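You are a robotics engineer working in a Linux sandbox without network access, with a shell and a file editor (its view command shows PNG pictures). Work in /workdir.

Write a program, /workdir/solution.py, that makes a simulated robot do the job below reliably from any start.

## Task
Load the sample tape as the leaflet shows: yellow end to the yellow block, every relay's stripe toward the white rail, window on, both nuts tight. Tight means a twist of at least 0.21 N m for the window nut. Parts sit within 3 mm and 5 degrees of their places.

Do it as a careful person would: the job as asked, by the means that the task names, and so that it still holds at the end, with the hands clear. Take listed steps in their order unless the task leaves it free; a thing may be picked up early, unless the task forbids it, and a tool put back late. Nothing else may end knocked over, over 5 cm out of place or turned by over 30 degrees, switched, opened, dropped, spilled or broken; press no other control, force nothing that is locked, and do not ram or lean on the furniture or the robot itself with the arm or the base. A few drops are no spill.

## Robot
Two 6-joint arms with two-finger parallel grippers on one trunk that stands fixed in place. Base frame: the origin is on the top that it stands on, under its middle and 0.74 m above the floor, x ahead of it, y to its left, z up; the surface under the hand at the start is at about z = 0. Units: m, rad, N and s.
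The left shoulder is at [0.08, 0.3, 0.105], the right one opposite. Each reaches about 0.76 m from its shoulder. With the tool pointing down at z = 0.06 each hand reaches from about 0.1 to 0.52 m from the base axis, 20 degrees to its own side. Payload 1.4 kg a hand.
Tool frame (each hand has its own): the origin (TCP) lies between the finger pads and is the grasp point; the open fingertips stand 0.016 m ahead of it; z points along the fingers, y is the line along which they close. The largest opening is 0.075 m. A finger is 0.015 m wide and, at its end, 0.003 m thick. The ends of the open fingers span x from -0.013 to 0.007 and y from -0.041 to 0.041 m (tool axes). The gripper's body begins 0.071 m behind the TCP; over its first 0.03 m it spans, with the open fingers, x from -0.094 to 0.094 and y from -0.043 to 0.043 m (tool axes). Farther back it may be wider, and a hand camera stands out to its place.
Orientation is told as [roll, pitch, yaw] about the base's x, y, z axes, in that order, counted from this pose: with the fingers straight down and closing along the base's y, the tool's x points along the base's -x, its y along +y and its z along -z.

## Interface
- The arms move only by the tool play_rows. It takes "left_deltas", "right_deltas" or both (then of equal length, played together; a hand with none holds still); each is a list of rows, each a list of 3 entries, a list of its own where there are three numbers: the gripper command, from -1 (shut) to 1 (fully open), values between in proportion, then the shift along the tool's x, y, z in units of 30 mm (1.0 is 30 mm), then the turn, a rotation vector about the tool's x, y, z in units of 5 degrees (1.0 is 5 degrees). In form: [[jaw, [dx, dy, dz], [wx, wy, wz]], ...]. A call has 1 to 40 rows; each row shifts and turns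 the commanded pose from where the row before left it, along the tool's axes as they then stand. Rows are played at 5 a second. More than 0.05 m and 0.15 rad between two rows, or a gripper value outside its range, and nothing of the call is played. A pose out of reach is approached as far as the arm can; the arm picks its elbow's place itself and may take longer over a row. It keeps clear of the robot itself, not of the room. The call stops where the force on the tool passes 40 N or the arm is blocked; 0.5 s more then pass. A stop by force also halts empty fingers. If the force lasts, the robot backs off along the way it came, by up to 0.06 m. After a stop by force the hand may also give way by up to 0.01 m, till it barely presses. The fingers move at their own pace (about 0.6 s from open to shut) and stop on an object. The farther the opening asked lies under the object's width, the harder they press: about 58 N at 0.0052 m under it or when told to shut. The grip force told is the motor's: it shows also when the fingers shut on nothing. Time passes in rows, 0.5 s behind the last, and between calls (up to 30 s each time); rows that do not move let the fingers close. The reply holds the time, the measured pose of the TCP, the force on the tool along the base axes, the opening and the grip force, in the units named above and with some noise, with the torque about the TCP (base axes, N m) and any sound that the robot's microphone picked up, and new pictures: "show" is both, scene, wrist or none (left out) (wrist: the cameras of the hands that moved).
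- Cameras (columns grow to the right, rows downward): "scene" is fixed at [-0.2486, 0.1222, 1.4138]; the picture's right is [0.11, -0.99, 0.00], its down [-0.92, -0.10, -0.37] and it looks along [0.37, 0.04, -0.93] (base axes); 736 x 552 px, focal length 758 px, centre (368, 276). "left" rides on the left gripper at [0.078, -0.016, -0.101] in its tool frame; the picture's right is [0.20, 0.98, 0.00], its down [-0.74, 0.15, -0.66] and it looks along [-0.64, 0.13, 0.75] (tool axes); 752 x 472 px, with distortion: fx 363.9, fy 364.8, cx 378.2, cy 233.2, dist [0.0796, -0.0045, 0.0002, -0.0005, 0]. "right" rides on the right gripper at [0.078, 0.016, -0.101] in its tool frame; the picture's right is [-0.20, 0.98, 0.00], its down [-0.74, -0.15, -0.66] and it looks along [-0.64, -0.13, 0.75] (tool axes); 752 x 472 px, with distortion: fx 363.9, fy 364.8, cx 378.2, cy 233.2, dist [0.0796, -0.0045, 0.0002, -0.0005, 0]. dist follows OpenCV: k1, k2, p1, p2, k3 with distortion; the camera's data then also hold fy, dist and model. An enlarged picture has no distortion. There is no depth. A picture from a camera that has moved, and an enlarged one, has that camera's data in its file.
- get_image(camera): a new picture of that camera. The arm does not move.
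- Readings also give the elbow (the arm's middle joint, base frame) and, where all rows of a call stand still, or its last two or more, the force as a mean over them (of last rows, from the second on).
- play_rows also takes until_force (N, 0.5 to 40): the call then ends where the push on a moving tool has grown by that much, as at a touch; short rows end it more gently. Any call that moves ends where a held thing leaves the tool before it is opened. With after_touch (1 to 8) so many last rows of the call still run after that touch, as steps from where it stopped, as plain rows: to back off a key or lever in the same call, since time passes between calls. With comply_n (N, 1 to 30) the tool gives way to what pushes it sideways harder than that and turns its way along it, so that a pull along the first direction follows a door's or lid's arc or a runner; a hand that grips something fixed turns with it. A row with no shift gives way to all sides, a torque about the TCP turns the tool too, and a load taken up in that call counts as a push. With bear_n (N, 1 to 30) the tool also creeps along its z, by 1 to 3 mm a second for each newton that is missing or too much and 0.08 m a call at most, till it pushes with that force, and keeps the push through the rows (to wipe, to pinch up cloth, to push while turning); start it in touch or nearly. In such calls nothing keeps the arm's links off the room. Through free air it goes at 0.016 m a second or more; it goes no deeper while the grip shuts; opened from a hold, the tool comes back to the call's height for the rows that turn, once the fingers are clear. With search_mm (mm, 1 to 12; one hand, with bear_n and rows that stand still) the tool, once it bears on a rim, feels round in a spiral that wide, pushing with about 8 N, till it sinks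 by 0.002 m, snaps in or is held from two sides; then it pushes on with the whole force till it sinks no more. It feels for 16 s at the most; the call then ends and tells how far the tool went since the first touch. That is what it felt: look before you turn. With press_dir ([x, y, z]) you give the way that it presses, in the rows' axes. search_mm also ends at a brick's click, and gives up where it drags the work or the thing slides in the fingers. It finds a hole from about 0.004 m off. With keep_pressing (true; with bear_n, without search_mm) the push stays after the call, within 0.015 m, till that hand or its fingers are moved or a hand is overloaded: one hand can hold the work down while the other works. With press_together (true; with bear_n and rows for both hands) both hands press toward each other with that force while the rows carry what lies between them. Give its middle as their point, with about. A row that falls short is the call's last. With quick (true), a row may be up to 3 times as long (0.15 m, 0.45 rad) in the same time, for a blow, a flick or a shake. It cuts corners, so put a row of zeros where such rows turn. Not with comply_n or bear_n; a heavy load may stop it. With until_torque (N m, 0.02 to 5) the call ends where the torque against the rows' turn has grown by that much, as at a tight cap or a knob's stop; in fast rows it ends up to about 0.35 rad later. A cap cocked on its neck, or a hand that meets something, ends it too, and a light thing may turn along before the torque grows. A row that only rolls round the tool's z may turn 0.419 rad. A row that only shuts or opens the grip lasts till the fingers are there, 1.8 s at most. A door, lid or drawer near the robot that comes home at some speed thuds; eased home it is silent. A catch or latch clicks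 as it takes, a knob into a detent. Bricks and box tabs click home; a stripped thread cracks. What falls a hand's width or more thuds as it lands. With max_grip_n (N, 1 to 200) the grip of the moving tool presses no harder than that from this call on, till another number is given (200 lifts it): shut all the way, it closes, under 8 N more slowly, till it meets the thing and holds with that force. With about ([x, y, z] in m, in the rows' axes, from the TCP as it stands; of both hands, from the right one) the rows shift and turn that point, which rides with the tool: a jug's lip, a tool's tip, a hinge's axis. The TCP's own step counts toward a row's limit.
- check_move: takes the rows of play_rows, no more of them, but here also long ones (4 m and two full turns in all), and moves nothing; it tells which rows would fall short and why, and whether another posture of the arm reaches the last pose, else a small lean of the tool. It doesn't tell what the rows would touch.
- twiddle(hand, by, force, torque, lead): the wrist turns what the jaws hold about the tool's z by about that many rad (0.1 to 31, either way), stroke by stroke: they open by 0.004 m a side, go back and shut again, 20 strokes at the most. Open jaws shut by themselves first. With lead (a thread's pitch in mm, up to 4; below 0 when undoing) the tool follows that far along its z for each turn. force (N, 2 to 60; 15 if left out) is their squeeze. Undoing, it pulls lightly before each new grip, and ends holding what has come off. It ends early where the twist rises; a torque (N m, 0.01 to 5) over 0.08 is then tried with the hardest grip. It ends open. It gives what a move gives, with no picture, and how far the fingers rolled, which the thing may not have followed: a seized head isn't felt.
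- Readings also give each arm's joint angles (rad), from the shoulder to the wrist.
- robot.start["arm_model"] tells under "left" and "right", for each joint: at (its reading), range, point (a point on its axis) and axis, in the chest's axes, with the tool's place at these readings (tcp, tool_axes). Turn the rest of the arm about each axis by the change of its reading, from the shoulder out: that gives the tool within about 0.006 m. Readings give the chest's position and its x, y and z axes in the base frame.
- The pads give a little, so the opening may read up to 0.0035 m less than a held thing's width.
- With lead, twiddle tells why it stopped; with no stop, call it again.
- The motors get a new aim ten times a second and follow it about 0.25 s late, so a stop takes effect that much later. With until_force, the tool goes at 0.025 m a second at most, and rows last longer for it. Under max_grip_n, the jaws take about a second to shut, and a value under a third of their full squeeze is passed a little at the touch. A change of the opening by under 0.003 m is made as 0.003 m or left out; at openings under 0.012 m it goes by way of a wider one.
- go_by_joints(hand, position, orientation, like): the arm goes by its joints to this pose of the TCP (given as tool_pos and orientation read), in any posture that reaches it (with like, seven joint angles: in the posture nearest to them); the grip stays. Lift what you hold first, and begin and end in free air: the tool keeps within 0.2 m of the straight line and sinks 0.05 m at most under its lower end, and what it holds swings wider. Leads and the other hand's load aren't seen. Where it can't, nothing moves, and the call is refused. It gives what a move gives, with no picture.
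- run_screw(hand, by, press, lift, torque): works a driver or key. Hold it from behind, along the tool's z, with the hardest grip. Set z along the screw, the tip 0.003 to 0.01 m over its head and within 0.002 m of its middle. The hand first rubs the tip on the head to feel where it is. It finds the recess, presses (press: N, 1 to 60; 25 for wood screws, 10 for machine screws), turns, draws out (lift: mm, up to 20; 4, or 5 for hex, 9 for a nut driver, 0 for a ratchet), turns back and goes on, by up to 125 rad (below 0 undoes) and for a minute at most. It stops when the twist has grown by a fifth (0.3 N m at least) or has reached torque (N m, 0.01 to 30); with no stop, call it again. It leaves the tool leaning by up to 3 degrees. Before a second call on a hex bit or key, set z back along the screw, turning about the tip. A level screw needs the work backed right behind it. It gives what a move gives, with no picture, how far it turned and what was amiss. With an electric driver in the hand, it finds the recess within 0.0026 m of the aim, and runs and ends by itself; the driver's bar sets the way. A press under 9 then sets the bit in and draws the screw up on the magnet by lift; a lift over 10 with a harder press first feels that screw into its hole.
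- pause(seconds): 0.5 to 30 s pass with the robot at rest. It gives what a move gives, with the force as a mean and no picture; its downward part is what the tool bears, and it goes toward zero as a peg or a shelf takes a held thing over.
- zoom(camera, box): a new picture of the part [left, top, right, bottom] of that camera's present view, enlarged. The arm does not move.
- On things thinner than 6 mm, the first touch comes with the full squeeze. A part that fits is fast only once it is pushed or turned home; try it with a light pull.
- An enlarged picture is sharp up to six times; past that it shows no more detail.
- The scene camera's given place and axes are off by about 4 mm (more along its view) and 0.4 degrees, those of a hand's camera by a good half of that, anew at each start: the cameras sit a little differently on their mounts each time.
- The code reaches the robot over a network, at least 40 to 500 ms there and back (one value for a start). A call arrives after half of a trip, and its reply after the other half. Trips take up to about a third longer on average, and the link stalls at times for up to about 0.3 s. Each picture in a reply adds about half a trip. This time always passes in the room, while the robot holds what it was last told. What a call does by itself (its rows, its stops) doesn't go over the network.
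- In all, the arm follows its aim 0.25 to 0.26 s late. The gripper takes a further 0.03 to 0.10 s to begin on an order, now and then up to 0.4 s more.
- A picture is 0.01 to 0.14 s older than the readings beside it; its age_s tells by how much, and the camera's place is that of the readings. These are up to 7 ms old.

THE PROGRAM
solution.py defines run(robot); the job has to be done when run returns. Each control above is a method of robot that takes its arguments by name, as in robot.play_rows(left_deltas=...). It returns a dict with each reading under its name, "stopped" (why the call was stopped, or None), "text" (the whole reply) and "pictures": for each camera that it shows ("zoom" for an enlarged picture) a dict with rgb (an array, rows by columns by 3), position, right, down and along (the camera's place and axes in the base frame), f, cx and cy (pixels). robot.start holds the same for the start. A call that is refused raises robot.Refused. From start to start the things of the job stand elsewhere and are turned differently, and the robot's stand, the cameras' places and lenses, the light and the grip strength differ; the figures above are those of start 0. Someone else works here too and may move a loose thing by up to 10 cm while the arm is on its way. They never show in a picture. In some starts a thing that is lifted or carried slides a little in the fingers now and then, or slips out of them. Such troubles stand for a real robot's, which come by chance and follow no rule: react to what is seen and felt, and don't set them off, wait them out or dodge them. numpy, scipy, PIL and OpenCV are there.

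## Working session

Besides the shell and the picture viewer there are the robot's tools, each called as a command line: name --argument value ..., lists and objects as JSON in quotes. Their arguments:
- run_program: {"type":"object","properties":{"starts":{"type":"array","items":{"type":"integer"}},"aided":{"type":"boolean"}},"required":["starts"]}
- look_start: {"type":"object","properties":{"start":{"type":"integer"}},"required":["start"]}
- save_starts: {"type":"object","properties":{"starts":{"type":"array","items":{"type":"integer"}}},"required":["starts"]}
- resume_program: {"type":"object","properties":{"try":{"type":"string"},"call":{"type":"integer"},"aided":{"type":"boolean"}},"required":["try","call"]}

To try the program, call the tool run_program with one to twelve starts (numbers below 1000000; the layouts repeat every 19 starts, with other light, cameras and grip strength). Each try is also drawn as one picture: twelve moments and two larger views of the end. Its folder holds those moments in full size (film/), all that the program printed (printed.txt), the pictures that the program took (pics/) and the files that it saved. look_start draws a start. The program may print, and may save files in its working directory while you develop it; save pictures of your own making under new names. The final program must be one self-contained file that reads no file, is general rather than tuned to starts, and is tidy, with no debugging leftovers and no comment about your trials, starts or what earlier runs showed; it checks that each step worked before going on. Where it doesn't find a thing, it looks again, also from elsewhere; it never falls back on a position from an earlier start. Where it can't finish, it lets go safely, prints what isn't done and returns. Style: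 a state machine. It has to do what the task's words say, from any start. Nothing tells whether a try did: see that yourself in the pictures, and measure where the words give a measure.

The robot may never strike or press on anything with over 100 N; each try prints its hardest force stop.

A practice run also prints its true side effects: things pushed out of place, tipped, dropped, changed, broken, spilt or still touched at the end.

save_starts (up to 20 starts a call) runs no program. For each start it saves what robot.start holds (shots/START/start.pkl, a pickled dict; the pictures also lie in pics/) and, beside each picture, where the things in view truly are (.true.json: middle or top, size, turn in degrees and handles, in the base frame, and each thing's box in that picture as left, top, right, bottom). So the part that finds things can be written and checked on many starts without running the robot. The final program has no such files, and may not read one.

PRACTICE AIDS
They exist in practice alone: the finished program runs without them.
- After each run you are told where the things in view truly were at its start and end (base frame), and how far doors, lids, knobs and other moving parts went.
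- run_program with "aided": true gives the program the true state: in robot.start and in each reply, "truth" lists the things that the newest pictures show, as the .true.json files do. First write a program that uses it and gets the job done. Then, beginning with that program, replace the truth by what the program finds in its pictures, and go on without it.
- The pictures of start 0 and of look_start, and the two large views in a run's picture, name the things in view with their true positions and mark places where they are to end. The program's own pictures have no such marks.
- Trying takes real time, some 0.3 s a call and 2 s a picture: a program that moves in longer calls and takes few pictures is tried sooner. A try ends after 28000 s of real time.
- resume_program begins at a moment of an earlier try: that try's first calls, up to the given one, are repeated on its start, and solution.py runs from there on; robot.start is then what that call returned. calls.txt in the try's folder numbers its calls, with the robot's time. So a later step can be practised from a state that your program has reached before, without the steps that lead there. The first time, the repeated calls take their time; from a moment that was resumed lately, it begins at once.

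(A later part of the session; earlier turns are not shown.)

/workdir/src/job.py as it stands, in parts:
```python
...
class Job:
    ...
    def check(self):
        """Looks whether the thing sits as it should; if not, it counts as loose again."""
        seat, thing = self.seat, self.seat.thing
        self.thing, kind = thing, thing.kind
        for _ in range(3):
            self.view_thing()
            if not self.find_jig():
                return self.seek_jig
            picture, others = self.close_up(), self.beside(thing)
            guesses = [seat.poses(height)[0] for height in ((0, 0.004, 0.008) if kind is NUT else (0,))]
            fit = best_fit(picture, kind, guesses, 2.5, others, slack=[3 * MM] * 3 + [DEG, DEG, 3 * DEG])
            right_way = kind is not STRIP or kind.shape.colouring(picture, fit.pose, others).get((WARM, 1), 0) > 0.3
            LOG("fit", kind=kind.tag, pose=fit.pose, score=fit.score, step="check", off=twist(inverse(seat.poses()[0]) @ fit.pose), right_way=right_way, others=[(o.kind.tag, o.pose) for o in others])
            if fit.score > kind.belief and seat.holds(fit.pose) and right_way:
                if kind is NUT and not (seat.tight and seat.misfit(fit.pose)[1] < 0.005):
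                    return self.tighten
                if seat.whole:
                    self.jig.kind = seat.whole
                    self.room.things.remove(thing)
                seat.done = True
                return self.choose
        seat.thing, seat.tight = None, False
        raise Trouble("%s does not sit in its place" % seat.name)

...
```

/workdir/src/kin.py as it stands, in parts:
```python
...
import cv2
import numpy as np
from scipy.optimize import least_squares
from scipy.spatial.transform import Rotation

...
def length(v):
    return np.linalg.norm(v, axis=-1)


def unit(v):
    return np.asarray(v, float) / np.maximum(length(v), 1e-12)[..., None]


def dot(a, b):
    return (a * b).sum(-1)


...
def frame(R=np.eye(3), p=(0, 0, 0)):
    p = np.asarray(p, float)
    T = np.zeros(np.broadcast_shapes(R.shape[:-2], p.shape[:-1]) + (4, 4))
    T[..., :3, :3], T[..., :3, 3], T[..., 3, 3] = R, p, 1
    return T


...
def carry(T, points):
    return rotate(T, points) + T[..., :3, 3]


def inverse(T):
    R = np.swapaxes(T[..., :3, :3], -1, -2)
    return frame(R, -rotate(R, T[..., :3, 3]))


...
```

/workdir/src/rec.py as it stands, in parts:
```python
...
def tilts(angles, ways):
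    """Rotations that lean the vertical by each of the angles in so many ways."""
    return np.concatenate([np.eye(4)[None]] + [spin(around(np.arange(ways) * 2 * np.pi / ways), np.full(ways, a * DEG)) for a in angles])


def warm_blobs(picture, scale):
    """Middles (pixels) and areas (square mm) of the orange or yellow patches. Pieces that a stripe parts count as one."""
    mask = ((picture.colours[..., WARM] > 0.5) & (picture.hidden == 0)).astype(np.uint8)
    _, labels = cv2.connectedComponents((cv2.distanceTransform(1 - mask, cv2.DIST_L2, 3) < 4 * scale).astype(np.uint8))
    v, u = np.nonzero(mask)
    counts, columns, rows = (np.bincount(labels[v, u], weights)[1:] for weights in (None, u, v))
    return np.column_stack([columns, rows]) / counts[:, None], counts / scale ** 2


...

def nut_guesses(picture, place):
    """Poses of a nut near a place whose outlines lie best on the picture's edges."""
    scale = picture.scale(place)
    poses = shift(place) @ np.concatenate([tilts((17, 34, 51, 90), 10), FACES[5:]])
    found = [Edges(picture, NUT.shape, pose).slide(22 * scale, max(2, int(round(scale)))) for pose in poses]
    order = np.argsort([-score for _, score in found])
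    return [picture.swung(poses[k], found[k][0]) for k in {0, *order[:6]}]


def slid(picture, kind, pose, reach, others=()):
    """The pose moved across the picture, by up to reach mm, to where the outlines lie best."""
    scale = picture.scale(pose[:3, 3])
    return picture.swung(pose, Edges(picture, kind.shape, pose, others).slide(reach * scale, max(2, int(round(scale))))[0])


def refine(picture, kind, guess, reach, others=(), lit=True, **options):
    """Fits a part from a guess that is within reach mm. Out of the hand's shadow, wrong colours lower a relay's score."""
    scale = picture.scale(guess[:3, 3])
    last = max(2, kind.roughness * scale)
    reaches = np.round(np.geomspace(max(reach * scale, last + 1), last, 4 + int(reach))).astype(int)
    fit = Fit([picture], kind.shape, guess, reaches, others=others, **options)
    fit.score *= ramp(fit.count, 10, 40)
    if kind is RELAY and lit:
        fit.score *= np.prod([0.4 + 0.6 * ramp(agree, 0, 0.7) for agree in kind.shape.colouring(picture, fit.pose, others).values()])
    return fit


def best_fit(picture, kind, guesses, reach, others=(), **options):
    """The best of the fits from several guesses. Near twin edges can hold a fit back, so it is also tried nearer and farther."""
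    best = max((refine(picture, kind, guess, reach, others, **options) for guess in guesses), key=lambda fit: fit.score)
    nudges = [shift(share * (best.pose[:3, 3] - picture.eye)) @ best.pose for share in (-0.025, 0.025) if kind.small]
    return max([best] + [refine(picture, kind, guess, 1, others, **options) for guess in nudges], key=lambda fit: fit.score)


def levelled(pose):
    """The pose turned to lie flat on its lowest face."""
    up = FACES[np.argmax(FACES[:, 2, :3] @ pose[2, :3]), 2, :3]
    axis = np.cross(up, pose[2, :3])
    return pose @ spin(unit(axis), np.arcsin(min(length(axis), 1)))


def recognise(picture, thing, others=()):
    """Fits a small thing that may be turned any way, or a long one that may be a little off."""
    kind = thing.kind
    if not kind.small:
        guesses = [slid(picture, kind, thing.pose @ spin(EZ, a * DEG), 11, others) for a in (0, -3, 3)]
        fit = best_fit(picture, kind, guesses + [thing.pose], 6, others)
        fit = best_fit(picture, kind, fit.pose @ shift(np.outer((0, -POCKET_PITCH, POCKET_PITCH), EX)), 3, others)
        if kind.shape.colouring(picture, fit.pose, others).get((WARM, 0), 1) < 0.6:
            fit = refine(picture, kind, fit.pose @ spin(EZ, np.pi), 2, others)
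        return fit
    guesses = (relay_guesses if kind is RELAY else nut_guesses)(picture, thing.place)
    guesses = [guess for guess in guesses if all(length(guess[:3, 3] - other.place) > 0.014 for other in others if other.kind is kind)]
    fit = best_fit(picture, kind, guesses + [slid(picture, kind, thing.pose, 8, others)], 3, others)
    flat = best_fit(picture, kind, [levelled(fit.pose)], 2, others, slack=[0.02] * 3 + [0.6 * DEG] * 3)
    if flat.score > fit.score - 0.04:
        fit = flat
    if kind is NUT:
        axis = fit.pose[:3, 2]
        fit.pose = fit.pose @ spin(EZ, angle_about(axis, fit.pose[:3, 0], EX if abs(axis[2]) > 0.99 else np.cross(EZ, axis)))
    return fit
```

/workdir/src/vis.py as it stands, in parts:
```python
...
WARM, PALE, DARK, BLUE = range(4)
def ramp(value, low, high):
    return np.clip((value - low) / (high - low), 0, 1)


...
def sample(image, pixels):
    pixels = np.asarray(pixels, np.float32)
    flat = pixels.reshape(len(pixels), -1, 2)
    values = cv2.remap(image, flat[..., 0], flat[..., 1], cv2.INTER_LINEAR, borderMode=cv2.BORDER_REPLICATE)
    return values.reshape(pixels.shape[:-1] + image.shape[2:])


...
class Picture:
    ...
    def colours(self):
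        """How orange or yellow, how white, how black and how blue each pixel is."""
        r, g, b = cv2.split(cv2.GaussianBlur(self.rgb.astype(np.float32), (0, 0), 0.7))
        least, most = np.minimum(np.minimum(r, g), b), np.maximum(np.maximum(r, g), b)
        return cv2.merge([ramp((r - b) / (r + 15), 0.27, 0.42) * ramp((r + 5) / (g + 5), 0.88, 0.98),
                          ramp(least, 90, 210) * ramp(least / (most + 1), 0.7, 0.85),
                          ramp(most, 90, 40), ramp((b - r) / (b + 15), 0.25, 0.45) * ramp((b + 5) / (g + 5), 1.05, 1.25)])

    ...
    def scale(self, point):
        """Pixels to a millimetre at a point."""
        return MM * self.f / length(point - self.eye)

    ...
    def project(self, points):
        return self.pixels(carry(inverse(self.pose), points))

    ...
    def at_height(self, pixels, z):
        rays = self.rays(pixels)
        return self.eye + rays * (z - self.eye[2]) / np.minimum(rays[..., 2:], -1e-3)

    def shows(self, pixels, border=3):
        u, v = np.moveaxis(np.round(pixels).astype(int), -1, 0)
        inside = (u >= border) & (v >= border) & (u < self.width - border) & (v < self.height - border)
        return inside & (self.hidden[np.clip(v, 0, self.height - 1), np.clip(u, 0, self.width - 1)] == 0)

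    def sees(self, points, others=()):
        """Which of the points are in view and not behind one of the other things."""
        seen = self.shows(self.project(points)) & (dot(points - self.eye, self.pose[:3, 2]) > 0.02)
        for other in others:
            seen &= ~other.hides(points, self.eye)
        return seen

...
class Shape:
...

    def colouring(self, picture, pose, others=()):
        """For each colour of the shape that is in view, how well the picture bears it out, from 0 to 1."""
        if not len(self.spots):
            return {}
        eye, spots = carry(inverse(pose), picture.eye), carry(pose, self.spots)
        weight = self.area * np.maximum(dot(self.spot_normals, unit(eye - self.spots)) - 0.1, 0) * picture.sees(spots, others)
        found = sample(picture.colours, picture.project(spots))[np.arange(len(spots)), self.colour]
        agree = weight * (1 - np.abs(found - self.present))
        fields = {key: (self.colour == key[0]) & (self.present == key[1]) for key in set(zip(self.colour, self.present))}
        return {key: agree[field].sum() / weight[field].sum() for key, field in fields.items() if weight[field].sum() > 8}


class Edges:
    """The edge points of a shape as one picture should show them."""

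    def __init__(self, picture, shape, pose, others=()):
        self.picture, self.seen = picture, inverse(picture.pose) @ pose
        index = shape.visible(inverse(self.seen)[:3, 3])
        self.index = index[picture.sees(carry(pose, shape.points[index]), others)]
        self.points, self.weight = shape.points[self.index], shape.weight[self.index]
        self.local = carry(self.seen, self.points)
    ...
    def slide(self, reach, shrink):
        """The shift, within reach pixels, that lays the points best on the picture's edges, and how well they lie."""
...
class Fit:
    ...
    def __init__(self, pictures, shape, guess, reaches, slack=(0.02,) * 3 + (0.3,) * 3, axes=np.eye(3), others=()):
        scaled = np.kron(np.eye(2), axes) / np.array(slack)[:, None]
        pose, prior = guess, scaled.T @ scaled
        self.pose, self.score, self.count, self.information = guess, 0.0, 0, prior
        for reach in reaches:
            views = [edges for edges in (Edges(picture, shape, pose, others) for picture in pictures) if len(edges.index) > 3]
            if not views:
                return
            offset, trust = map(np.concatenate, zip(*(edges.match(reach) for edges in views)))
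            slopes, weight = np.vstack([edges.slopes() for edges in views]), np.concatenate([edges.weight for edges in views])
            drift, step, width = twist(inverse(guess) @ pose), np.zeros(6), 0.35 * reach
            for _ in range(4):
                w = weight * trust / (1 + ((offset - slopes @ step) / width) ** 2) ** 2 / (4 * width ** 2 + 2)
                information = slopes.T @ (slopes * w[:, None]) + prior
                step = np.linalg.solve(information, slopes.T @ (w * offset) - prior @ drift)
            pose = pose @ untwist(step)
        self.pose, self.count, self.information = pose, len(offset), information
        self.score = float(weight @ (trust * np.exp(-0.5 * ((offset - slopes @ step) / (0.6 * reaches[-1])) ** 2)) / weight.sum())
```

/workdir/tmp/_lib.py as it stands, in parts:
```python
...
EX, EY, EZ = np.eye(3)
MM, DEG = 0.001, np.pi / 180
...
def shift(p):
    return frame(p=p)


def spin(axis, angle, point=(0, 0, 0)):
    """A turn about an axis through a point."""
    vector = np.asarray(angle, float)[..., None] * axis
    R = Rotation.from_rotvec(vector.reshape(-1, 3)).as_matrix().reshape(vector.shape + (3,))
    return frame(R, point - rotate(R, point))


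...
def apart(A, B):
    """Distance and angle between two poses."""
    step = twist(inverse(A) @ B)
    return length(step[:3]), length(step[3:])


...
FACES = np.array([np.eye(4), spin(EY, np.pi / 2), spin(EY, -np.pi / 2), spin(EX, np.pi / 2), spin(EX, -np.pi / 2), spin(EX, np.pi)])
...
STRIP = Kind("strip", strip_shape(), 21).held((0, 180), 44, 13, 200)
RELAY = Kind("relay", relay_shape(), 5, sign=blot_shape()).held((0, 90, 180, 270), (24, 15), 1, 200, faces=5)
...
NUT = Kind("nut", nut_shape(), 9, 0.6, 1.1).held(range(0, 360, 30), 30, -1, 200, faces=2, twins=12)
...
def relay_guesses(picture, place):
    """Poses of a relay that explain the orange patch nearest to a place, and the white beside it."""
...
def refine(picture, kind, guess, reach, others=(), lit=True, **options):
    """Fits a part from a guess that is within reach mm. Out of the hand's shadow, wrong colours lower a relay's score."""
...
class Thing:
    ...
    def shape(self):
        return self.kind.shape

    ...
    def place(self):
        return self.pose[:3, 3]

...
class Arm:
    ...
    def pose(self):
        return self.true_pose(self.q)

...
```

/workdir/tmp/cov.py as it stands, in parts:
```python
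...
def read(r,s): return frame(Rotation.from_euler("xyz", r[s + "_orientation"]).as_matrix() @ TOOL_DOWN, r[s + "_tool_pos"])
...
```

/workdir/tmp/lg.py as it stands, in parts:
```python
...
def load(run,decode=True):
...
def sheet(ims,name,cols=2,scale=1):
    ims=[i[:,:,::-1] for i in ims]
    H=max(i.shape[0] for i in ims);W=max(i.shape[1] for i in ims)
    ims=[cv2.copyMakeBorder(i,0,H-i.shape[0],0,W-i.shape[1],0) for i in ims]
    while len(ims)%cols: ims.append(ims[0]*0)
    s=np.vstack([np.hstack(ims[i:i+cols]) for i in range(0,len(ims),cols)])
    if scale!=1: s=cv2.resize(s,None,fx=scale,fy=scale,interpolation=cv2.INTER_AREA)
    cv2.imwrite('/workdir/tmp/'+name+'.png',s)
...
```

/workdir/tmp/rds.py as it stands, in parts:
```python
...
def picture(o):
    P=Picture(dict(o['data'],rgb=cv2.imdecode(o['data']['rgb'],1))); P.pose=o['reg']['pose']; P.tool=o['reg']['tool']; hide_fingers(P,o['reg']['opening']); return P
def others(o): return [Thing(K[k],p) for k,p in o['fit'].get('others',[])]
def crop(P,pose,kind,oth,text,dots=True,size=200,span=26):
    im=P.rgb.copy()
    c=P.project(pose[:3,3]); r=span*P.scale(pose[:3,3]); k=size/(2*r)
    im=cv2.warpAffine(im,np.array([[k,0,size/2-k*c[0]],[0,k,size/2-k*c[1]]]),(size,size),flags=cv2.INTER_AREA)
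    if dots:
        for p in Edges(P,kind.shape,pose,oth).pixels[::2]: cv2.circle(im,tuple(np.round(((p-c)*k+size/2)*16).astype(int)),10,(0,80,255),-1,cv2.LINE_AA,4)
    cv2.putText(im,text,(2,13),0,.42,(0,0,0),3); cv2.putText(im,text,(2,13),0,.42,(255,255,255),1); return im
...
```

```bash
cd /workdir/src; cat > ../tmp/ed.py <<'EOF'
def sub(f,a,b):
    f='/workdir/src/'+f; s=open(f).read(); assert s.count(a)==1,(f,a,s.count(a)); open(f,'w').write(s.replace(a,b))
EOF
cd ../tmp; python - <<'EOF'
from ed import sub
sub('vis.py','''        """How orange or yellow, how white, how black and how blue each pixel is."""''','''        """How orange or yellow, how white, how black and how blue each pixel is. Glare pales orange; shade greys white."""''')
sub('vis.py','''ramp((r - b) / (r + 15), 0.27, 0.42) * ramp((r + 5) / (g + 5), 0.88, 0.98),
                          ramp(least, 90, 210) * ramp(least / (most + 1), 0.7, 0.85),''','''ramp((r - b) / (r + 15) + 0.1 * ramp(r, 170, 220), 0.27, 0.42) * ramp((r + 5) / (g + 5), 0.88, 0.98),
                          (0.4 * ramp(least, 25, 45) + 0.6 * ramp(least, 90, 210)) * ramp(least / (most + 1), 0.7, 0.82),''')
sub('rec.py','''        fit.score *= np.prod([0.4 + 0.6 * ramp(agree, 0, 0.7) for agree in kind.shape.colouring(picture, fit.pose, others).values()])''',
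'''        agreements = kind.shape.colouring(picture, fit.pose, others).items()
        fit.score *= np.prod([0.4 + 0.6 * ramp(agree, 0, 0.4 if colour == PALE else 0.7) for (colour, _), agree in agreements])''')
EOF
cat > r3.py <<'EOF'
from rds import *
import time
D=pickle.load(open('relays2.pkl','rb'))
ims=[]; last=None
for k,o in enumerate(D):
    P=picture(o); oth=others(o); th=Thing(RELAY,o['fit']['pose'])
    if o['fit']['step']=='inspect':
        th.pose=shift(th.place+[.004,-.003,0])
        f=recognise(P,th,oth); last=f.pose; d,a=apart(f.pose,o['fit']['pose'])
        if a>.15 or abs(f.score-o['fit']['score'])>.08: print(k,'inspect %.2f -> %.2f, %.0f deg'%(o['fit']['score'],f.score,a/DEG))
    else:
        conf=lambda pose: best_fit(P,RELAY,[slid(P,RELAY,pose,11,oth),pose],3,oth)
        f=conf(last); d,a=apart(f.pose,last)
        wrong=[conf(last@R) for R in (spin(EZ,np.pi),spin(EY,np.pi/2),spin(EY,-np.pi/2),spin(EX,np.pi/2),spin(EX,-np.pi/2),spin(EZ,np.pi/2),spin(EZ,-np.pi/2),spin(EX,np.pi),spin(EY,np.pi))]
        print(k,o['run'][1:],'approach old %.2f new %.2f d %.1f a %.0f'%(o['fit']['score'],f.score,d/MM,a/DEG),' '.join('%2.0f'%(100*w.score) for w in wrong))
        ims.append(crop(P,f.pose,RELAY,oth,'%d %.2f'%(k,f.score),size=150))
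sheet(ims,'a',13)
EOF
time python r3.py
```

```text
1 13_start0 approach old 0.76 new 0.77 d 4.8 a 5 25 55 50 24 32 21 20 11 30
3 13_start10 approach old 0.77 new 0.75 d 1.5 a 1 26 68 69 24 35 12 36 11 31
5 13_start10 approach old 0.74 new 0.74 d 1.6 a 1 26 56 36 20 54 17 16 11 26
7 13_start10 approach old 0.73 new 0.72 d 1.0 a 1 26  5 46 35 18 48 51 24 25
9 13_start10 approach old 0.86 new 0.88 d 3.1 a 3 33 27 57 36 39 28 78 33 32
11 13_start10 approach old 0.77 new 0.77 d 2.7 a 0 26 59 65 24 36 20 39 16 31
13 13_start12 approach old 0.77 new 0.73 d 3.3 a 5 25 68 65 21 28 21 25 10 31
15 13_start2 approach old 0.81 new 0.81 d 0.6 a 1 26 61 28 19 56 34 17 11 12
17 13_start2 approach old 0.75 new 0.75 d 3.3 a 2 28 51 12 21 13 62 22 27 26
19 13_start2 approach old 0.82 new 0.82 d 11.1 a 3 27 58 24 21 49 36 29 32 32
21 13_start2 approach old 0.79 new 0.78 d 3.5 a 5 27 52 53 27 26 19 24 11 32
23 15_start0 approach old 0.76 new 0.78 d 4.1 a 5 25 59 60 23 33 21 21 11 31
24 inspect 0.85 -> 0.55, 144 deg
25 15_start0 approach old 0.82 new 0.12 d 19.3 a 6  9 22  5 11 15 36  7  6 11
27 15_start0 approach old 0.84 new 0.84 d 3.4 a 4 51 33 68 27 21 16 48 18 12
29 15_start2 approach old 0.80 new 0.81 d 0.6 a 1 26 62 31 20 52 33 20 12 12
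31 15_start2 approach old 0.74 new 0.75 d 5.7 a 3 29 51 14 22 18 62 23 27 26
33 15_start2 approach old 0.82 new 0.82 d 4.6 a 2 27 54 25 18 50 61 19 12 12
35 15_start2 approach old 0.83 new 0.84 d 3.4 a 1 24 70 72 25 59 20 49 26 33
37 17_start0 approach old 0.79 new 0.79 d 3.1 a 5 27 59 49 26 34 22 21 11 33
39 17_start0 approach old 0.83 new 0.83 d 2.5 a 0 28 28 65 26 21 19 43 12 12
41 17_start0 approach old 0.84 new 0.84 d 1.3 a 1 26 72 36 15 18 45 26 12 12
42 inspect 0.82 -> 0.45, 90 deg
43 inspect 0.83 -> 0.16, 91 deg
45 17_start10 approach old 0.76 new 0.76 d 1.9 a 1 22 65 68 24 33 11 37 11 31
46 inspect 0.83 -> 0.22, 87 deg
48 17_start12 approach old 0.78 new 0.77 d 0.8 a 0 25 68 63 25 25 24 15 11 31
49 inspect 0.83 -> 0.12, 86 deg
50 inspect 0.84 -> 0.17, 94 deg
52 17_start2 approach old 0.82 new 0.81 d 1.1 a 1 27 62 28 17 56 37 19 12 12
54 17_start2 approach old 0.76 new 0.76 d 1.5 a 5 29 53 14 18 17 62 25 27 27
56 17_start2 approach old 0.75 new 0.84 d 6.8 a 1 28 61 25 22 52 30 27 33 33
58 17_start2 approach old 0.80 new 0.79 d 2.3 a 5 27 58 58 28 26 21 21 12 32
60 17_start2 approach old 0.82 new 0.83 d 1.7 a 1 28 53 28 24 53 58 20 12 12
62 17_start2 approach old 0.83 new 0.84 d 1.0 a 0 28 52 31 29 53 39 17 12 12
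64 17_start2 approach old 0.81 new 0.78 d 1.6 a 1 28 25 46 22 18 25 70 27 26
66 17_start2 approach old 0.56 new 0.79 d 1.7 a 1 26 20 63 24 56 27 20 31 31
68 17_start2 approach old 0.80 new 0.80 d 2.5 a 1 27 39 63 21 51 17 17 12 12
70 17_start2 approach old 0.81 new 0.82 d 1.7 a 1 24 68 70 26 39 30 46 12 32
72 17_start2 approach old 0.81 new 0.81 d 1.0 a 1 27 57 31 21 28 33 19 12 12
74 17_start2 approach old 0.79 new 0.79 d 7.8 a 1 24 24 69 25 26 21 22 11 31
76 17_start2 approach old 0.85 new 0.85 d 2.7 a 1 28 34 70 27 24 17 32 12 12
78 17_start3 approach old 0.86 new 0.86 d 1.3 a 0 26 78 77 27 58 38 15 12 35
80 17_start3 approach old 0.84 new 0.84 d 4.4 a 1 28 68 29 16 59 48 24 17 17
82 17_start3 approach old 0.82 new 0.81 d 3.5 a 1 27 27 60 25 55 13 36 11 11
84 17_start3 approach old 0.84 new 0.84 d 1.7 a 0 28 57 39 29 54 43 18 12 12
86 17_start3 approach old 0.84 new 0.84 d 1.1 a 1 28 66 48 19 19 33 17 12 12
88 17_start3 approach old 0.80 new 0.84 d 3.5 a 2 28 58 51 13 17 22 21 12 12
90 17_start3 approach old 0.73 new 0.73 d 0.6 a 5 23 57 57 25 30 17 22 27 27
92 17_start3 approach old 0.85 new 0.85 d 2.3 a 1 29 67 42 22 37 36 15 13 14
93 inspect 0.88 -> 0.14, 101 deg
95 17_start5 approach old 0.01 new 0.01 d 2.8 a 3  0  1  0  1  1  0  1  0  1
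96 inspect 0.01 -> 0.02, 94 deg
98 17_start5 approach old 0.83 new 0.85 d 0.7 a 1 29 31 62 18 56 20 19 13 13
100 17_start5 approach old 0.86 new 0.86 d 1.4 a 1 27 69 69 25 39 33 43 22 36
102 17_start5 approach old 0.87 new 0.87 d 1.8 a 1 29 74 74 28 39 56 41 13 34
104 17_start5 approach old 0.77 new 0.77 d 5.0 a 1 29 59 63 26 27 18 29 19 31
106 17_start5 approach old 0.82 new 0.82 d 0.5 a 0 28 31 57 22 58 17 20 12 12
108 17_start5 approach old 0.82 new 0.82 d 7.7 a 1 27 66 60 25 26 51 25 15 31
110 17_start5 approach old 0.81 new 0.81 d 2.0 a 1 28 63 69 27 36 24 55 23 32
112 17_start5 approach old 0.84 new 0.85 d 5.1 a 2 29 24 57 21 56 18 18 31 31
114 17_start5 approach old 0.81 new 0.79 d 7.4 a 1 50 67 52 27 70 43 32 27 29
116 17_start5 approach old 0.88 new 0.87 d 4.1 a 1 26 72 71 28 31 50 47 25 35
118 17_start5 approach old 0.87 new 0.87 d 1.8 a 2 28 42 67 19 19 16 40 12 13
120 17_start5 approach old 0.78 new 0.78 d 5.5 a 6 26 58 57 25 24 20 22 12 32
122 18_start11 approach old 0.86 new 0.83 d 1.8 a 1 27 44 42 30 86 13 17 32 31
123 18_start11 approach old 0.81 new 0.81 d 1.2 a 1 26 60 57 25 75 17 15 30 30
125 18_start11 approach old 0.86 new 0.82 d 1.4 a 0 27 54 42 29 86 19 16 32 32
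126 18_start11 approach old 0.81 new 0.83 d 0.7 a 0 26 64 60 26 75 14 26 30 30
128 18_start11 approach old 0.86 new 0.83 d 0.9 a 1 27 43 42 29 75 18 15 32 32
129 18_start11 approach old 0.82 new 0.83 d 0.3 a 0 26 42 61 24 63 11 23 31 31
131 18_start11 approach old 0.85 new 0.83 d 0.2 a 1 27 48 42 29 84 15 12 32 33
132 18_start11 approach old 0.81 new 0.82 d 0.2 a 0 26 43 22 27 72 13 27 31 30
134 18_start11 approach old 0.71 new 0.80 d 3.0 a 1 26 59 58  9 63 48 44 27 16
135 18_start11 approach old 0.76 new 0.73 d 4.1 a 2 60 43 53 22 51 29 37 28 11
136 18_start11 approach old 0.60 new 0.79 d 2.9 a 1 26 63 62  9 64 47 45 27 16
137 18_start11 approach old 0.57 new 0.08 d 57.8 a 9  9 19  7  4  6  9  7  7  5
138 18_start11 approach old 0.63 new 0.00 d 0.0 a 0  0  0  0  0  0  0  0  0  0
139 18_start11 approach old 0.50 new 0.00 d 1.3 a 0  0  0  0  0  0  0  0  0  0
141 18_start11 approach old 0.44 new 0.75 d 8.8 a 3 25 60 56 10 31 23 38 34 17
143 18_start11 approach old 0.61 new 0.72 d 2.9 a 1 23 56 53  9 62 35 24 13 11
144 18_start11 approach old 0.25 new 0.74 d 3.9 a 2 48 21 43 20 22 25 51 32 26
146 18_start11 approach old 0.78 new 0.75 d 2.5 a 1 23 59 59  9 62 29 46 14 12
147 18_start11 approach old 0.73 new 0.73 d 2.0 a 1 26 28 39 19 40 20 60 26 23
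148 18_start11 approach old 0.66 new 0.76 d 1.3 a 1 25 60 61  9 66 48 46 18 14
149 18_start11 approach old 0.75 new 0.79 d 2.2 a 1 25 42 45 17 22 35 31 30 12
150 18_start11 approach old 0.64 new 0.71 d 2.1 a 1 21 57 55  9 60 35 43 13 10
151 18_start11 approach old 0.73 new 0.73 d 1.9 a 1 26 25 31 17 42 20 59 26 23
152 18_start11 approach old 0.67 new 0.73 d 2.2 a 1 22 57 57  9 61 29 44 13 12
153 18_start11 approach old 0.72 new 0.74 d 2.0 a 1 26 25 38 18 41 26 59 26 23
154 18_start11 approach old 0.67 new 0.74 d 1.4 a 1 23 60 60 10 67 45 45 17 15
155 18_start11 approach old 0.79 new 0.79 d 2.5 a 1 56 49 52 21 49 38 32 30 12
156 18_start11 approach old 0.55 new 0.74 d 1.9 a 1 23 59 59 10 67 29 41 14 11
157 18_start11 approach old 0.79 new 0.82 d 2.0 a 1 28 22 43 17 40 28 59 28 26
158 18_start11 approach old 0.70 new 0.74 d 2.1 a 1 22 59 59  9 65 29 45 14 29
159 18_start11 approach old 0.77 new 0.77 d 2.6 a 1 47 45 50 17 45 34 30 30 12
160 18_start11 approach old 0.62 new 0.70 d 2.4 a 1 21 55 54  9 60 31 43 13 12
161 18_start11 approach old 0.72 new 0.73 d 2.2 a 1 26 21 36 17 41 26 60 26 23
162 18_start11 approach old 0.53 new 0.74 d 2.1 a 1 23 59 59 10 64 31 45 16 14
164 18_start11 approach old 0.79 new 0.79 d 1.0 a 0 27 31 55 19 49 17 17 12 11
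166 18_start11 approach old 0.78 new 0.79 d 1.3 a 1 25 64 63 26 33 46 15 11 31
168 18_start11 approach old 0.79 new 0.79 d 0.5 a 1 27 35 55 19 50 20 34 12 11
170 18_start11 approach old 0.82 new 0.82 d 1.6 a 1 27 71 64 26 37 26 44 11 33
171 inspect 0.59 -> 0.80, 0 deg
172 18_start11 approach old 0.78 new 0.79 d 6.6 a 2 26 65 60 25 29 47 30 22 31
174 18_start11 approach old 0.90 new 0.91 d 0.7 a 1 33 25 47 21 36 71 83 32 32
176 18_start11 approach old 0.74 new 0.77 d 5.2 a 6 25 56 57 23 23 18 20 11 31
178 18_start11 approach old 0.84 new 0.84 d 1.6 a 2 26 35 60 18 54 21 35 12 12
180 18_start11 approach old 0.80 new 0.80 d 4.5 a 0 27 52 56 21 56 19 21 12 12
182 18_start11 approach old 0.85 new 0.85 d 2.8 a 1 25 61 64 24 34 20 29 11 33
184 18_start11 approach old 0.78 new 0.78 d 1.1 a 1 26 31 57 22 48 19 15 12 11
186 18_start3 approach old 0.86 new 0.86 d 1.8 a 0 26 78 77 27 57 38 21 12 35
188 18_start3 approach old 0.87 new 0.87 d 3.5 a 1 29 70 31 17 43 48 17 13 13
190 18_start3 approach old 0.81 new 0.82 d 1.7 a 1 27 28 62 28 55 12 46 11 12
192 18_start3 approach old 0.01 new 0.01 d 9.0 a 6  1  1  0  1  1  1  1  0  0
193 inspect 0.01 -> 0.01, 100 deg
195 18_start3 approach old 0.82 new 0.83 d 3.1 a 1 28 30 65 21 53 15 52 12 13
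197 18_start3 approach old 0.84 new 0.84 d 1.2 a 0 28 53 38 24 51 34 19 12 12
199 18_start3 approach old 0.77 new 0.82 d 0.4 a 1 28 50 52 19 16 21 14 12 12
201 18_start3 approach old 0.79 new 0.78 d 2.2 a 1 24 68 60 23 25 19 16 12 32
202 inspect 0.35 -> 0.86, 0 deg
203 inspect 0.49 -> 0.83, 0 deg
204 inspect 0.35 -> 0.87, 0 deg
206 18_start3 approach old 0.77 new 0.78 d 2.2 a 1 49 56 57  9 24 41 26 28 10
207 inspect 0.34 -> 0.81, 0 deg
209 18_start3 approach old 0.34 new 0.85 d 4.8 a 1 29 65 64 28 31 22 18 23 42
211 18_start3 approach old 0.57 new 0.14 d 16.4 a 7 13 15 14 16 24 11 33  3  7
212 18_start3 approach old 0.82 new 0.15 d 15.6 a 9 18 22 51 14 22 25 26 12 17
213 18_start3 approach old 0.34 new 0.19 d 22.6 a 16 11  8 16 16  8 22 65 18 16
214 inspect 0.35 -> 0.86, 0 deg
215 inspect 0.50 -> 0.83, 0 deg
216 inspect 0.29 -> 0.87, 180 deg
217 inspect 0.16 -> 0.31, 103 deg
218 inspect 0.16 -> 0.35, 127 deg
219 inspect 0.04 -> 0.18, 13 deg
220 inspect 0.14 -> 0.23, 151 deg
221 inspect 0.23 -> 0.30, 179 deg
222 inspect 0.35 -> 0.30, 84 deg
223 inspect 0.01 -> 0.18, 180 deg
225 inspect 0.15 -> 0.28, 87 deg
226 inspect 0.02 -> 0.09, 123 deg
229 inspect 0.08 -> 0.30, 167 deg
230 inspect 0.05 -> 0.48, 114 deg
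231 inspect 0.19 -> 0.17, 147 deg
233 inspect 0.10 -> 0.19, 177 deg
real	1m31.877s
user	1m29.311s
sys	0m1.242s
```

```bash
cd /workdir/tmp; cat > r4.py <<'EOF'
from rds import *
D=pickle.load(open('relays2.pkl','rb')); ims=[]
for k in map(int,sys.argv[1:]):
    o=D[k]; P=picture(o); oth=others(o); th=Thing(RELAY,o['fit']['pose']); th.pose=shift(th.place+[.004,-.003,0])
    c=P.colours; Q=picture(o); Q.rgb=(255*c[...,:3]).astype(np.uint8)
    ims+=[crop(P,o['fit']['pose'],RELAY,oth,'%d old'%k,size=180,span=34),crop(Q,o['fit']['pose'],RELAY,oth,'',False,size=180,span=34)]
    g=relay_guesses(P,th.place)
    ims+=[crop(P,f.pose,RELAY,oth,'%.2f'%f.score,size=180) for f in (refine(P,RELAY,x,3,oth) for x in g)]+[ims[-1]*0]*(8-len(g))
sheet(ims,'a',10)
EOF
python r4.py 24 230 122 42 46 216
```

```text
(no output)
```

View /workdir/tmp/a.png

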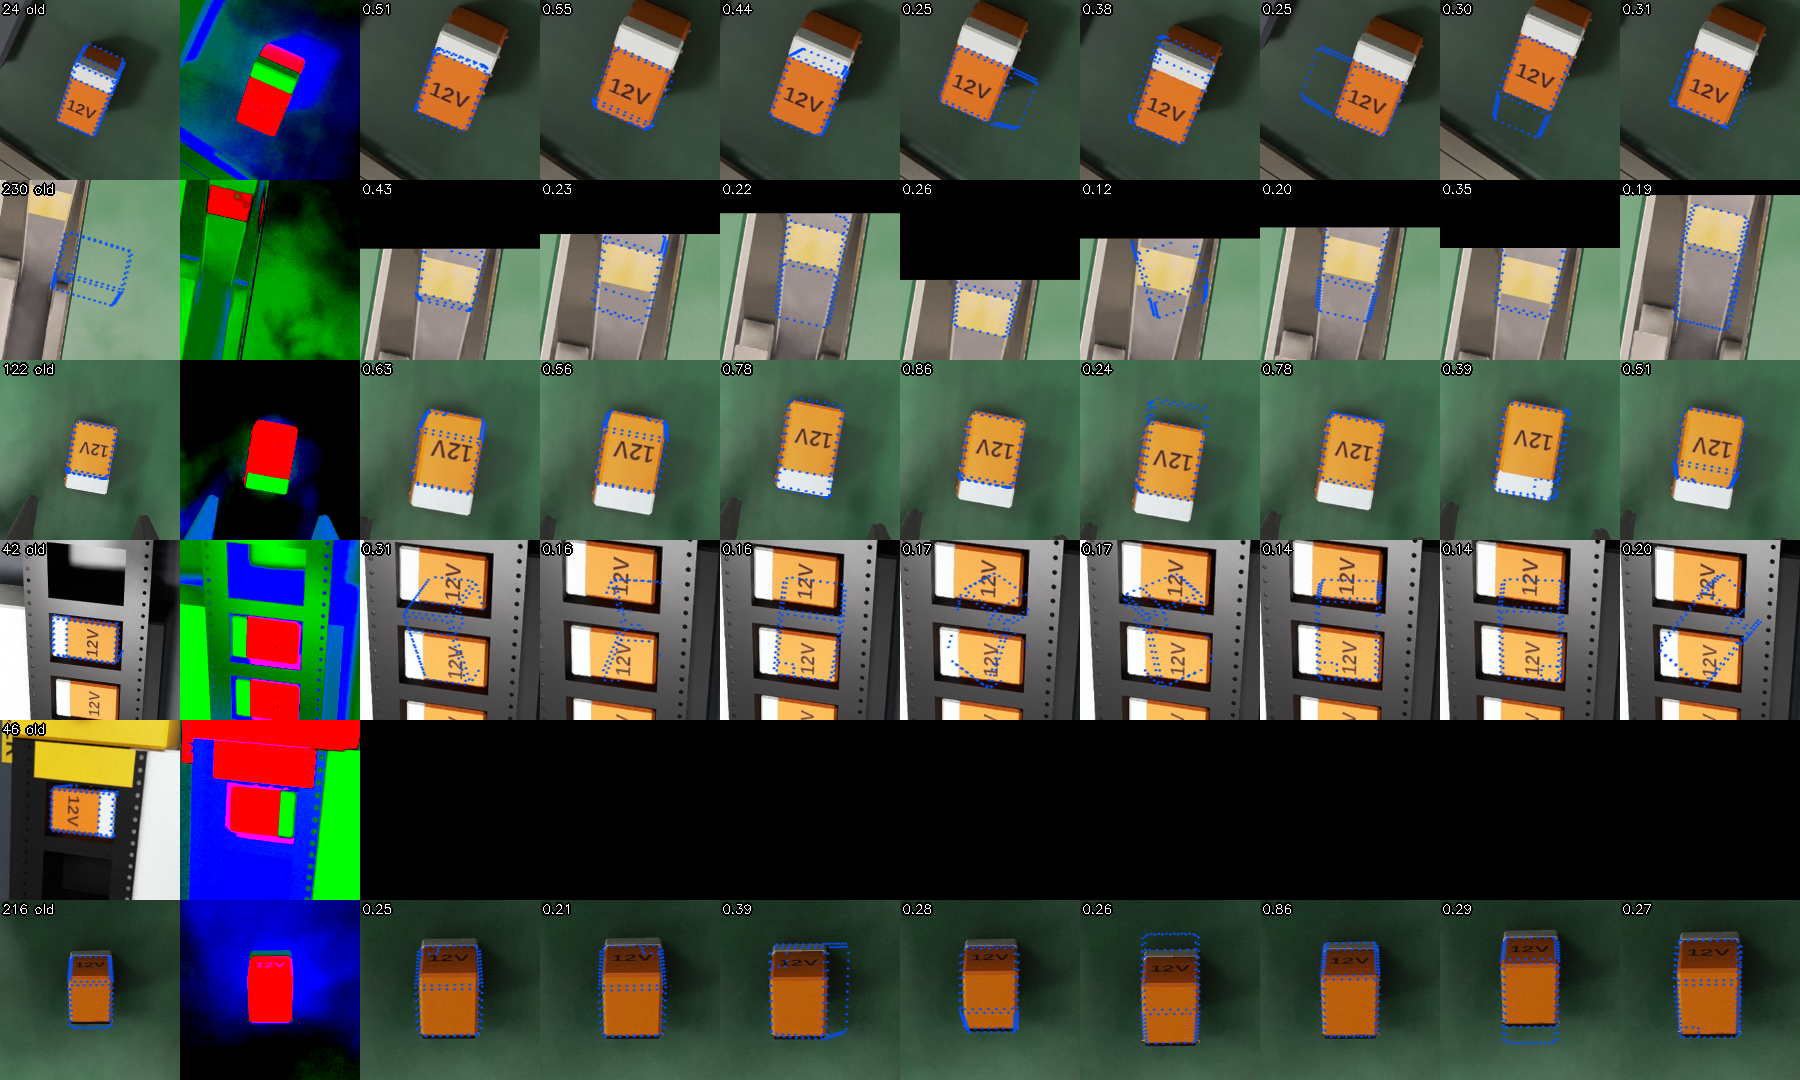

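```bash
cd /workdir/tmp; python - <<'EOF'
from ed import sub
s=open('../src/vis.py').read()
a=s.index('    def colouring(self'); b=s.index('class Edges')
s=s[:a]+'''    def colouring(self, picture, pose, others=()):
        """The area in square mm that each coloured spot shows, and the colours that the picture has there."""
        eye, spots = carry(inverse(pose), picture.eye), carry(pose, self.spots)
        areas = self.area * np.maximum(dot(self.spot_normals, unit(eye - self.spots)), 0) * picture.sees(spots, others)
        return areas, sample(picture.colours, picture.project(spots))


'''+s[b:]
s=s.replace("        self.pose, self.score, self.count, self.information = guess, 0.0, 0, prior","        self.pose, self.score, self.bonus, self.count, self.information = guess, 0.0, 0.0, 0, prior")
open('../src/vis.py','w').write(s)
s=open('../src/rec.py').read()
a=s.index('def warm_blobs'); b=s.index('def nut_guesses')
s=s[:a]+'''RELAY_TURNS = (tilts((17, 34), 8)[:, None, None] @ spin(EZ, np.arange(24) * 15 * DEG)[:, None] @ FACES).reshape(-1, 4, 4)


def votes(colours):
    """How much these colours speak for a relay's orange, for its white and for its black."""
    return colours[..., :3] @ np.float32([[2, -1, -1], [0, 1.6, 0], [0, 0, 0.6]]) - np.float32([1, 0.6, 0.3])


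def relay_guesses(picture, place, others):
    """Poses of a relay near a place, turned any way, for which the colours of the picture speak most."""
    shape, cell, half, reach = RELAY.shape, 0.002, 9, 11
    sight = unit(picture.eye - place)
    right = unit(np.cross(sight, picture.pose[:3, 1]))
    axes = np.array([right, np.cross(sight, right)])
    cells = cell * np.moveaxis(np.mgrid[-half - reach:half + reach + 1, -half - reach:half + reach + 1], 0, -1)
    pixels = picture.project(place + cells @ axes)
    field = votes(sample(picture.colours, pixels)) * picture.shows(pixels)[..., None]
    for other in others:
        known = carry(other.pose, other.shape.spots[(other.shape.colour == WARM) & (other.shape.present > 0)])
        known = length(pixels[..., None, :] - picture.project(known[picture.sees(known, others)])) < 4 * picture.scale(place)
        field[known.any(-1)] = np.minimum(field[known.any(-1)], 0)
    turns, size = RELAY_TURNS[:, :3, :3], 2 * half + 1
    u, v = np.round(axes @ turns @ shape.spots.T / cell).astype(int).transpose(1, 0, 2) + half
    slots = np.ravel_multi_index((np.arange(len(turns))[:, None], shape.colour, u, v), (len(turns), 3, size, size))
    areas = shape.area * np.maximum(sight @ turns @ shape.spot_normals.T, 0)
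    templates = np.bincount(slots.ravel(), areas.ravel(), len(turns) * 3 * size * size).astype(np.float32).reshape(len(turns), -1)
    scores = templates @ sliding_window_view(field, (size, size), (0, 1)).reshape((2 * reach + 1) ** 2, -1).T
    places = picture.at_height(pixels[half:-half, half:-half].reshape(-1, 2), place[2])
    guesses = []
    for k in np.argsort(-scores.max(1))[:150]:
        if len(guesses) < 8 and all(apart(RELAY_TURNS[k], guess)[1] > 25 * DEG for guess in guesses):
            guesses.append(frame(turns[k], places[np.argmax(scores[k])]))
    return guesses


'''+s[b:]
s=s.replace("def nut_guesses(picture, place):","def nut_guesses(picture, place, others):")
s=s.replace("found = [Edges(picture, NUT.shape, pose).slide(","found = [Edges(picture, NUT.shape, pose).slide(")
s=s.replace("(picture, thing.place)\n","(picture, thing.place, others)\n")
a=s.index('        agreements ='); b=s.index('def levelled')
s=s[:a]+'''        areas, colours = kind.shape.colouring(picture, fit.pose, others)
        support = areas @ votes(colours)[np.arange(len(areas)), kind.shape.colour]
        fit.score, fit.bonus = fit.score * ramp(support / (areas.sum() + 10), -0.1, 0.65), support / 1000
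    return fit


def best_of(fits):
    return max(fits, key=lambda fit: fit.score + fit.bonus)


def best_fit(picture, kind, guesses, reach, others=(), **options):
    """The best of the fits from several guesses. Near twin edges can hold a fit back, so it is also tried nearer and farther."""
    best = best_of(refine(picture, kind, guess, reach, others, **options) for guess in guesses)
    nudges = [shift(share * (best.pose[:3, 3] - picture.eye)) @ best.pose for share in (-0.025, 0.025) if kind.small]
    return best_of([best] + [refine(picture, kind, guess, 1, others, **options) for guess in nudges])


def yellow_ends(picture, pose, others):
    """How yellow a strip is at the end that should be so, and at the other."""
    areas, colours = STRIP.shape.colouring(picture, pose, others)
    return [weights @ colours[:, WARM] / (weights.sum() + 8) for weights in (areas * (STRIP.shape.present == end) for end in (1, 0))]


'''+s[b:]
s=s.replace("if kind.shape.colouring(picture, fit.pose, others).get((WARM, 0), 1) < 0.6:","if kind is STRIP and yellow_ends(picture, fit.pose, others)[1] > 0.4:")
s=s.replace('''Out of the hand's shadow, wrong colours lower a relay's score."""''','''Out of the hand's shadow, wrong colours lower a relay's score,
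    and it gets a bonus for the area whose colours it explains."""''')
open('../src/rec.py','w').write(s)
sub('kin.py','import numpy as np\n','import numpy as np\nfrom numpy.lib.stride_tricks import sliding_window_view\n')
sub('job.py',"kind.shape.colouring(picture, fit.pose, others).get((WARM, 1), 0) > 0.3","yellow_ends(picture, fit.pose, others)[0] > 0.3")
EOF
sed -i 's/relay_guesses(P,th.place)/relay_guesses(P,th.place,oth)/; s/'"'"'%.2f'"'"'%f.score/"%.2f %.2f"%(f.score,f.bonus)/' r4.py; time python r4.py 24 230 122 42 46 216
```

```text
real	0m2.745s
user	0m3.383s
sys	0m0.269s
```

View /workdir/tmp/a.png

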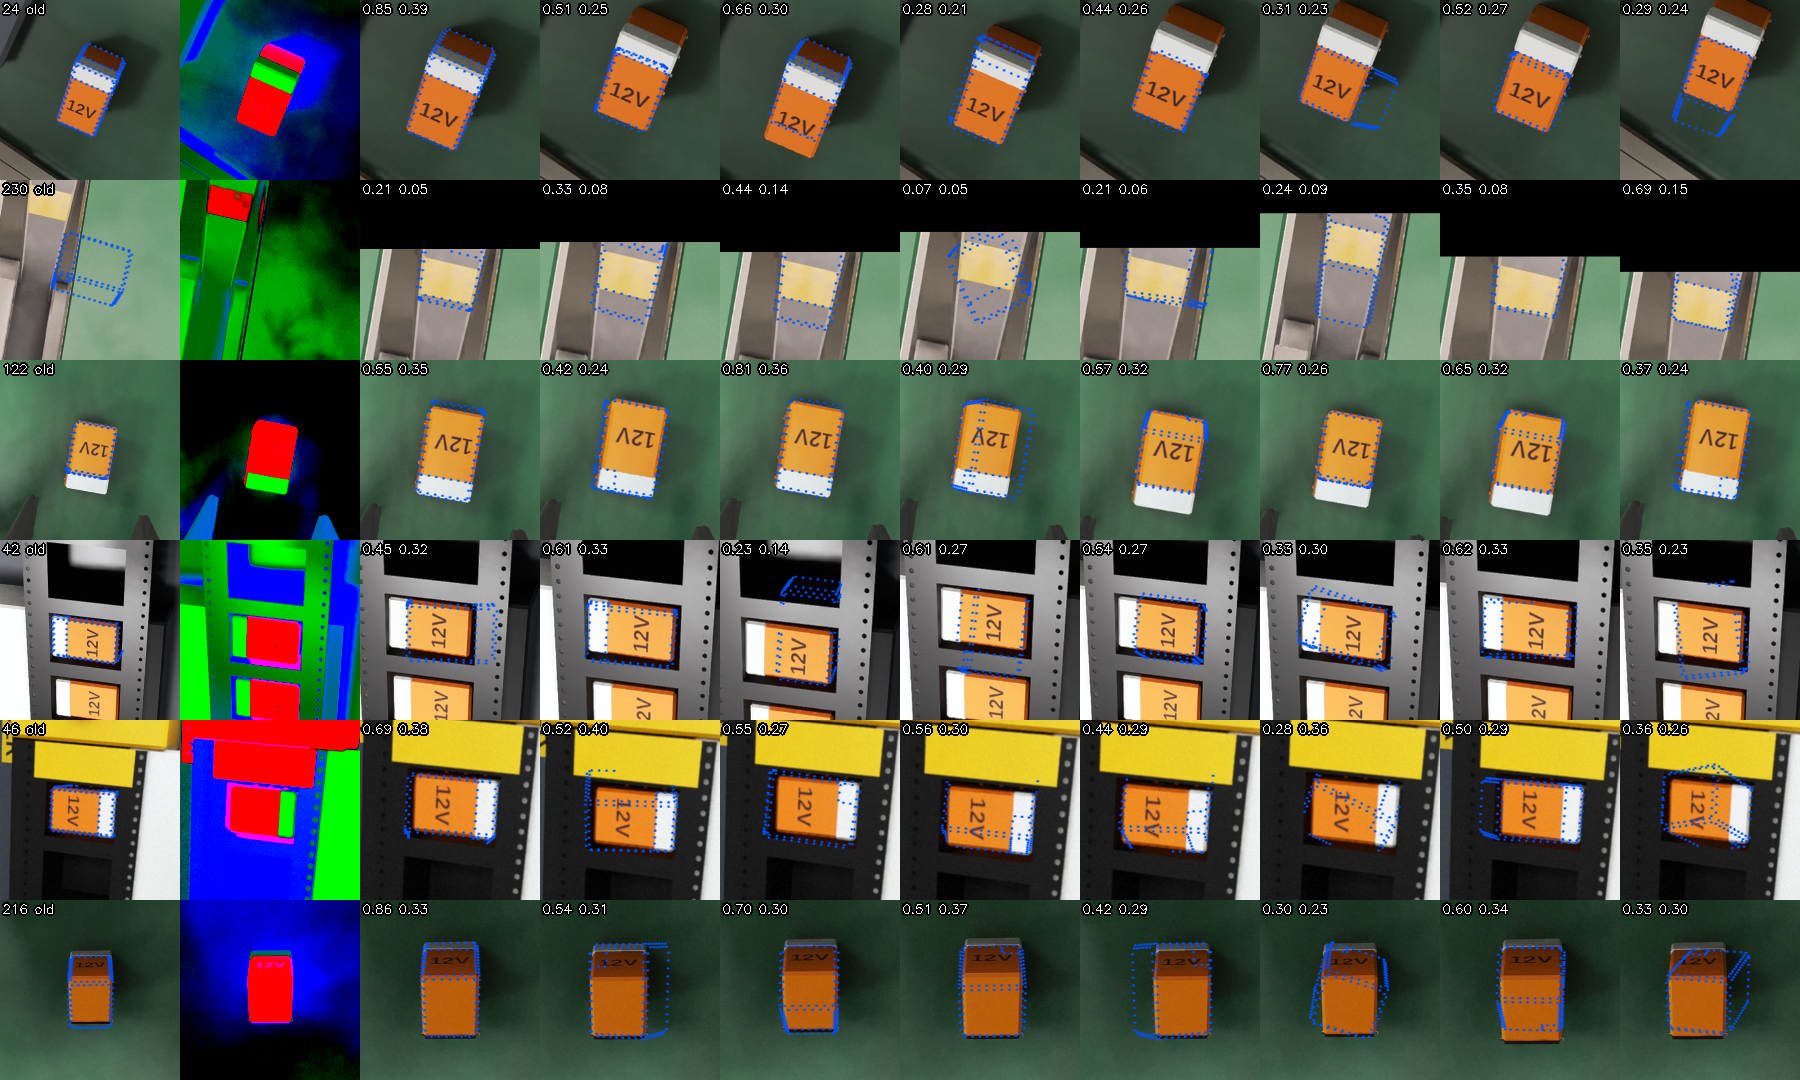

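```bash
cd /workdir/tmp; python - <<'EOF'
from ed import sub
sub('rec.py',"fit.score, fit.bonus = fit.score * ramp(support / (areas.sum() + 10), -0.1, 0.65), support / 1000","fit.score, fit.bonus = fit.score * ramp(support / (areas.sum() + 10), -0.1, 0.65) * ramp(support, 0, 260), support / 1000")
EOF
cat > r5.py <<'EOF'
from rds import *
D=pickle.load(open('relays2.pkl','rb')); rng=np.random.default_rng(0)
ims=[]; last=None; ok=[]; conf=[]
for k,o in enumerate(D):
    if k in (137,138,139,211,212,213): continue
    P=picture(o); oth=others(o)
    if o['fit']['step']=='inspect': label=last=o['fit']['pose'] if k!=216 else o['fit']['pose']@spin(EZ,np.pi)
    else:
        c=best_fit(P,RELAY,[slid(P,RELAY,last,11,oth),last],3,oth); label=c.pose; conf.append(c.score)
    th=Thing(RELAY,frame(Rotation.random(random_state=k).as_matrix(),label[:3,3]+rng.normal(0,.005,3)*[1,1,.6]))
    f=recognise(P,th,oth); d,a=apart(f.pose,label)
    if a>10*DEG or d>.006 or f.score<.6: ims.append(crop(P,f.pose,RELAY,oth,'%d %.2f %.2f a%.0f d%.0f'%(k,f.score,f.bonus,a/DEG,d/MM),size=170))
    else: ok.append(f.score)
print(len(ok),np.percentile(ok,[0,5,50,100]),np.sort(conf)[:8].round(2)); sheet(ims,'a',10)
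EOF
time python r5.py
```

```text
185 [0.65238095 0.72836366 0.80079332 0.89914559] [0.   0.   0.65 0.66 0.66 0.67 0.67 0.68]
real	0m53.665s
user	1m18.794s
sys	0m1.438s
```

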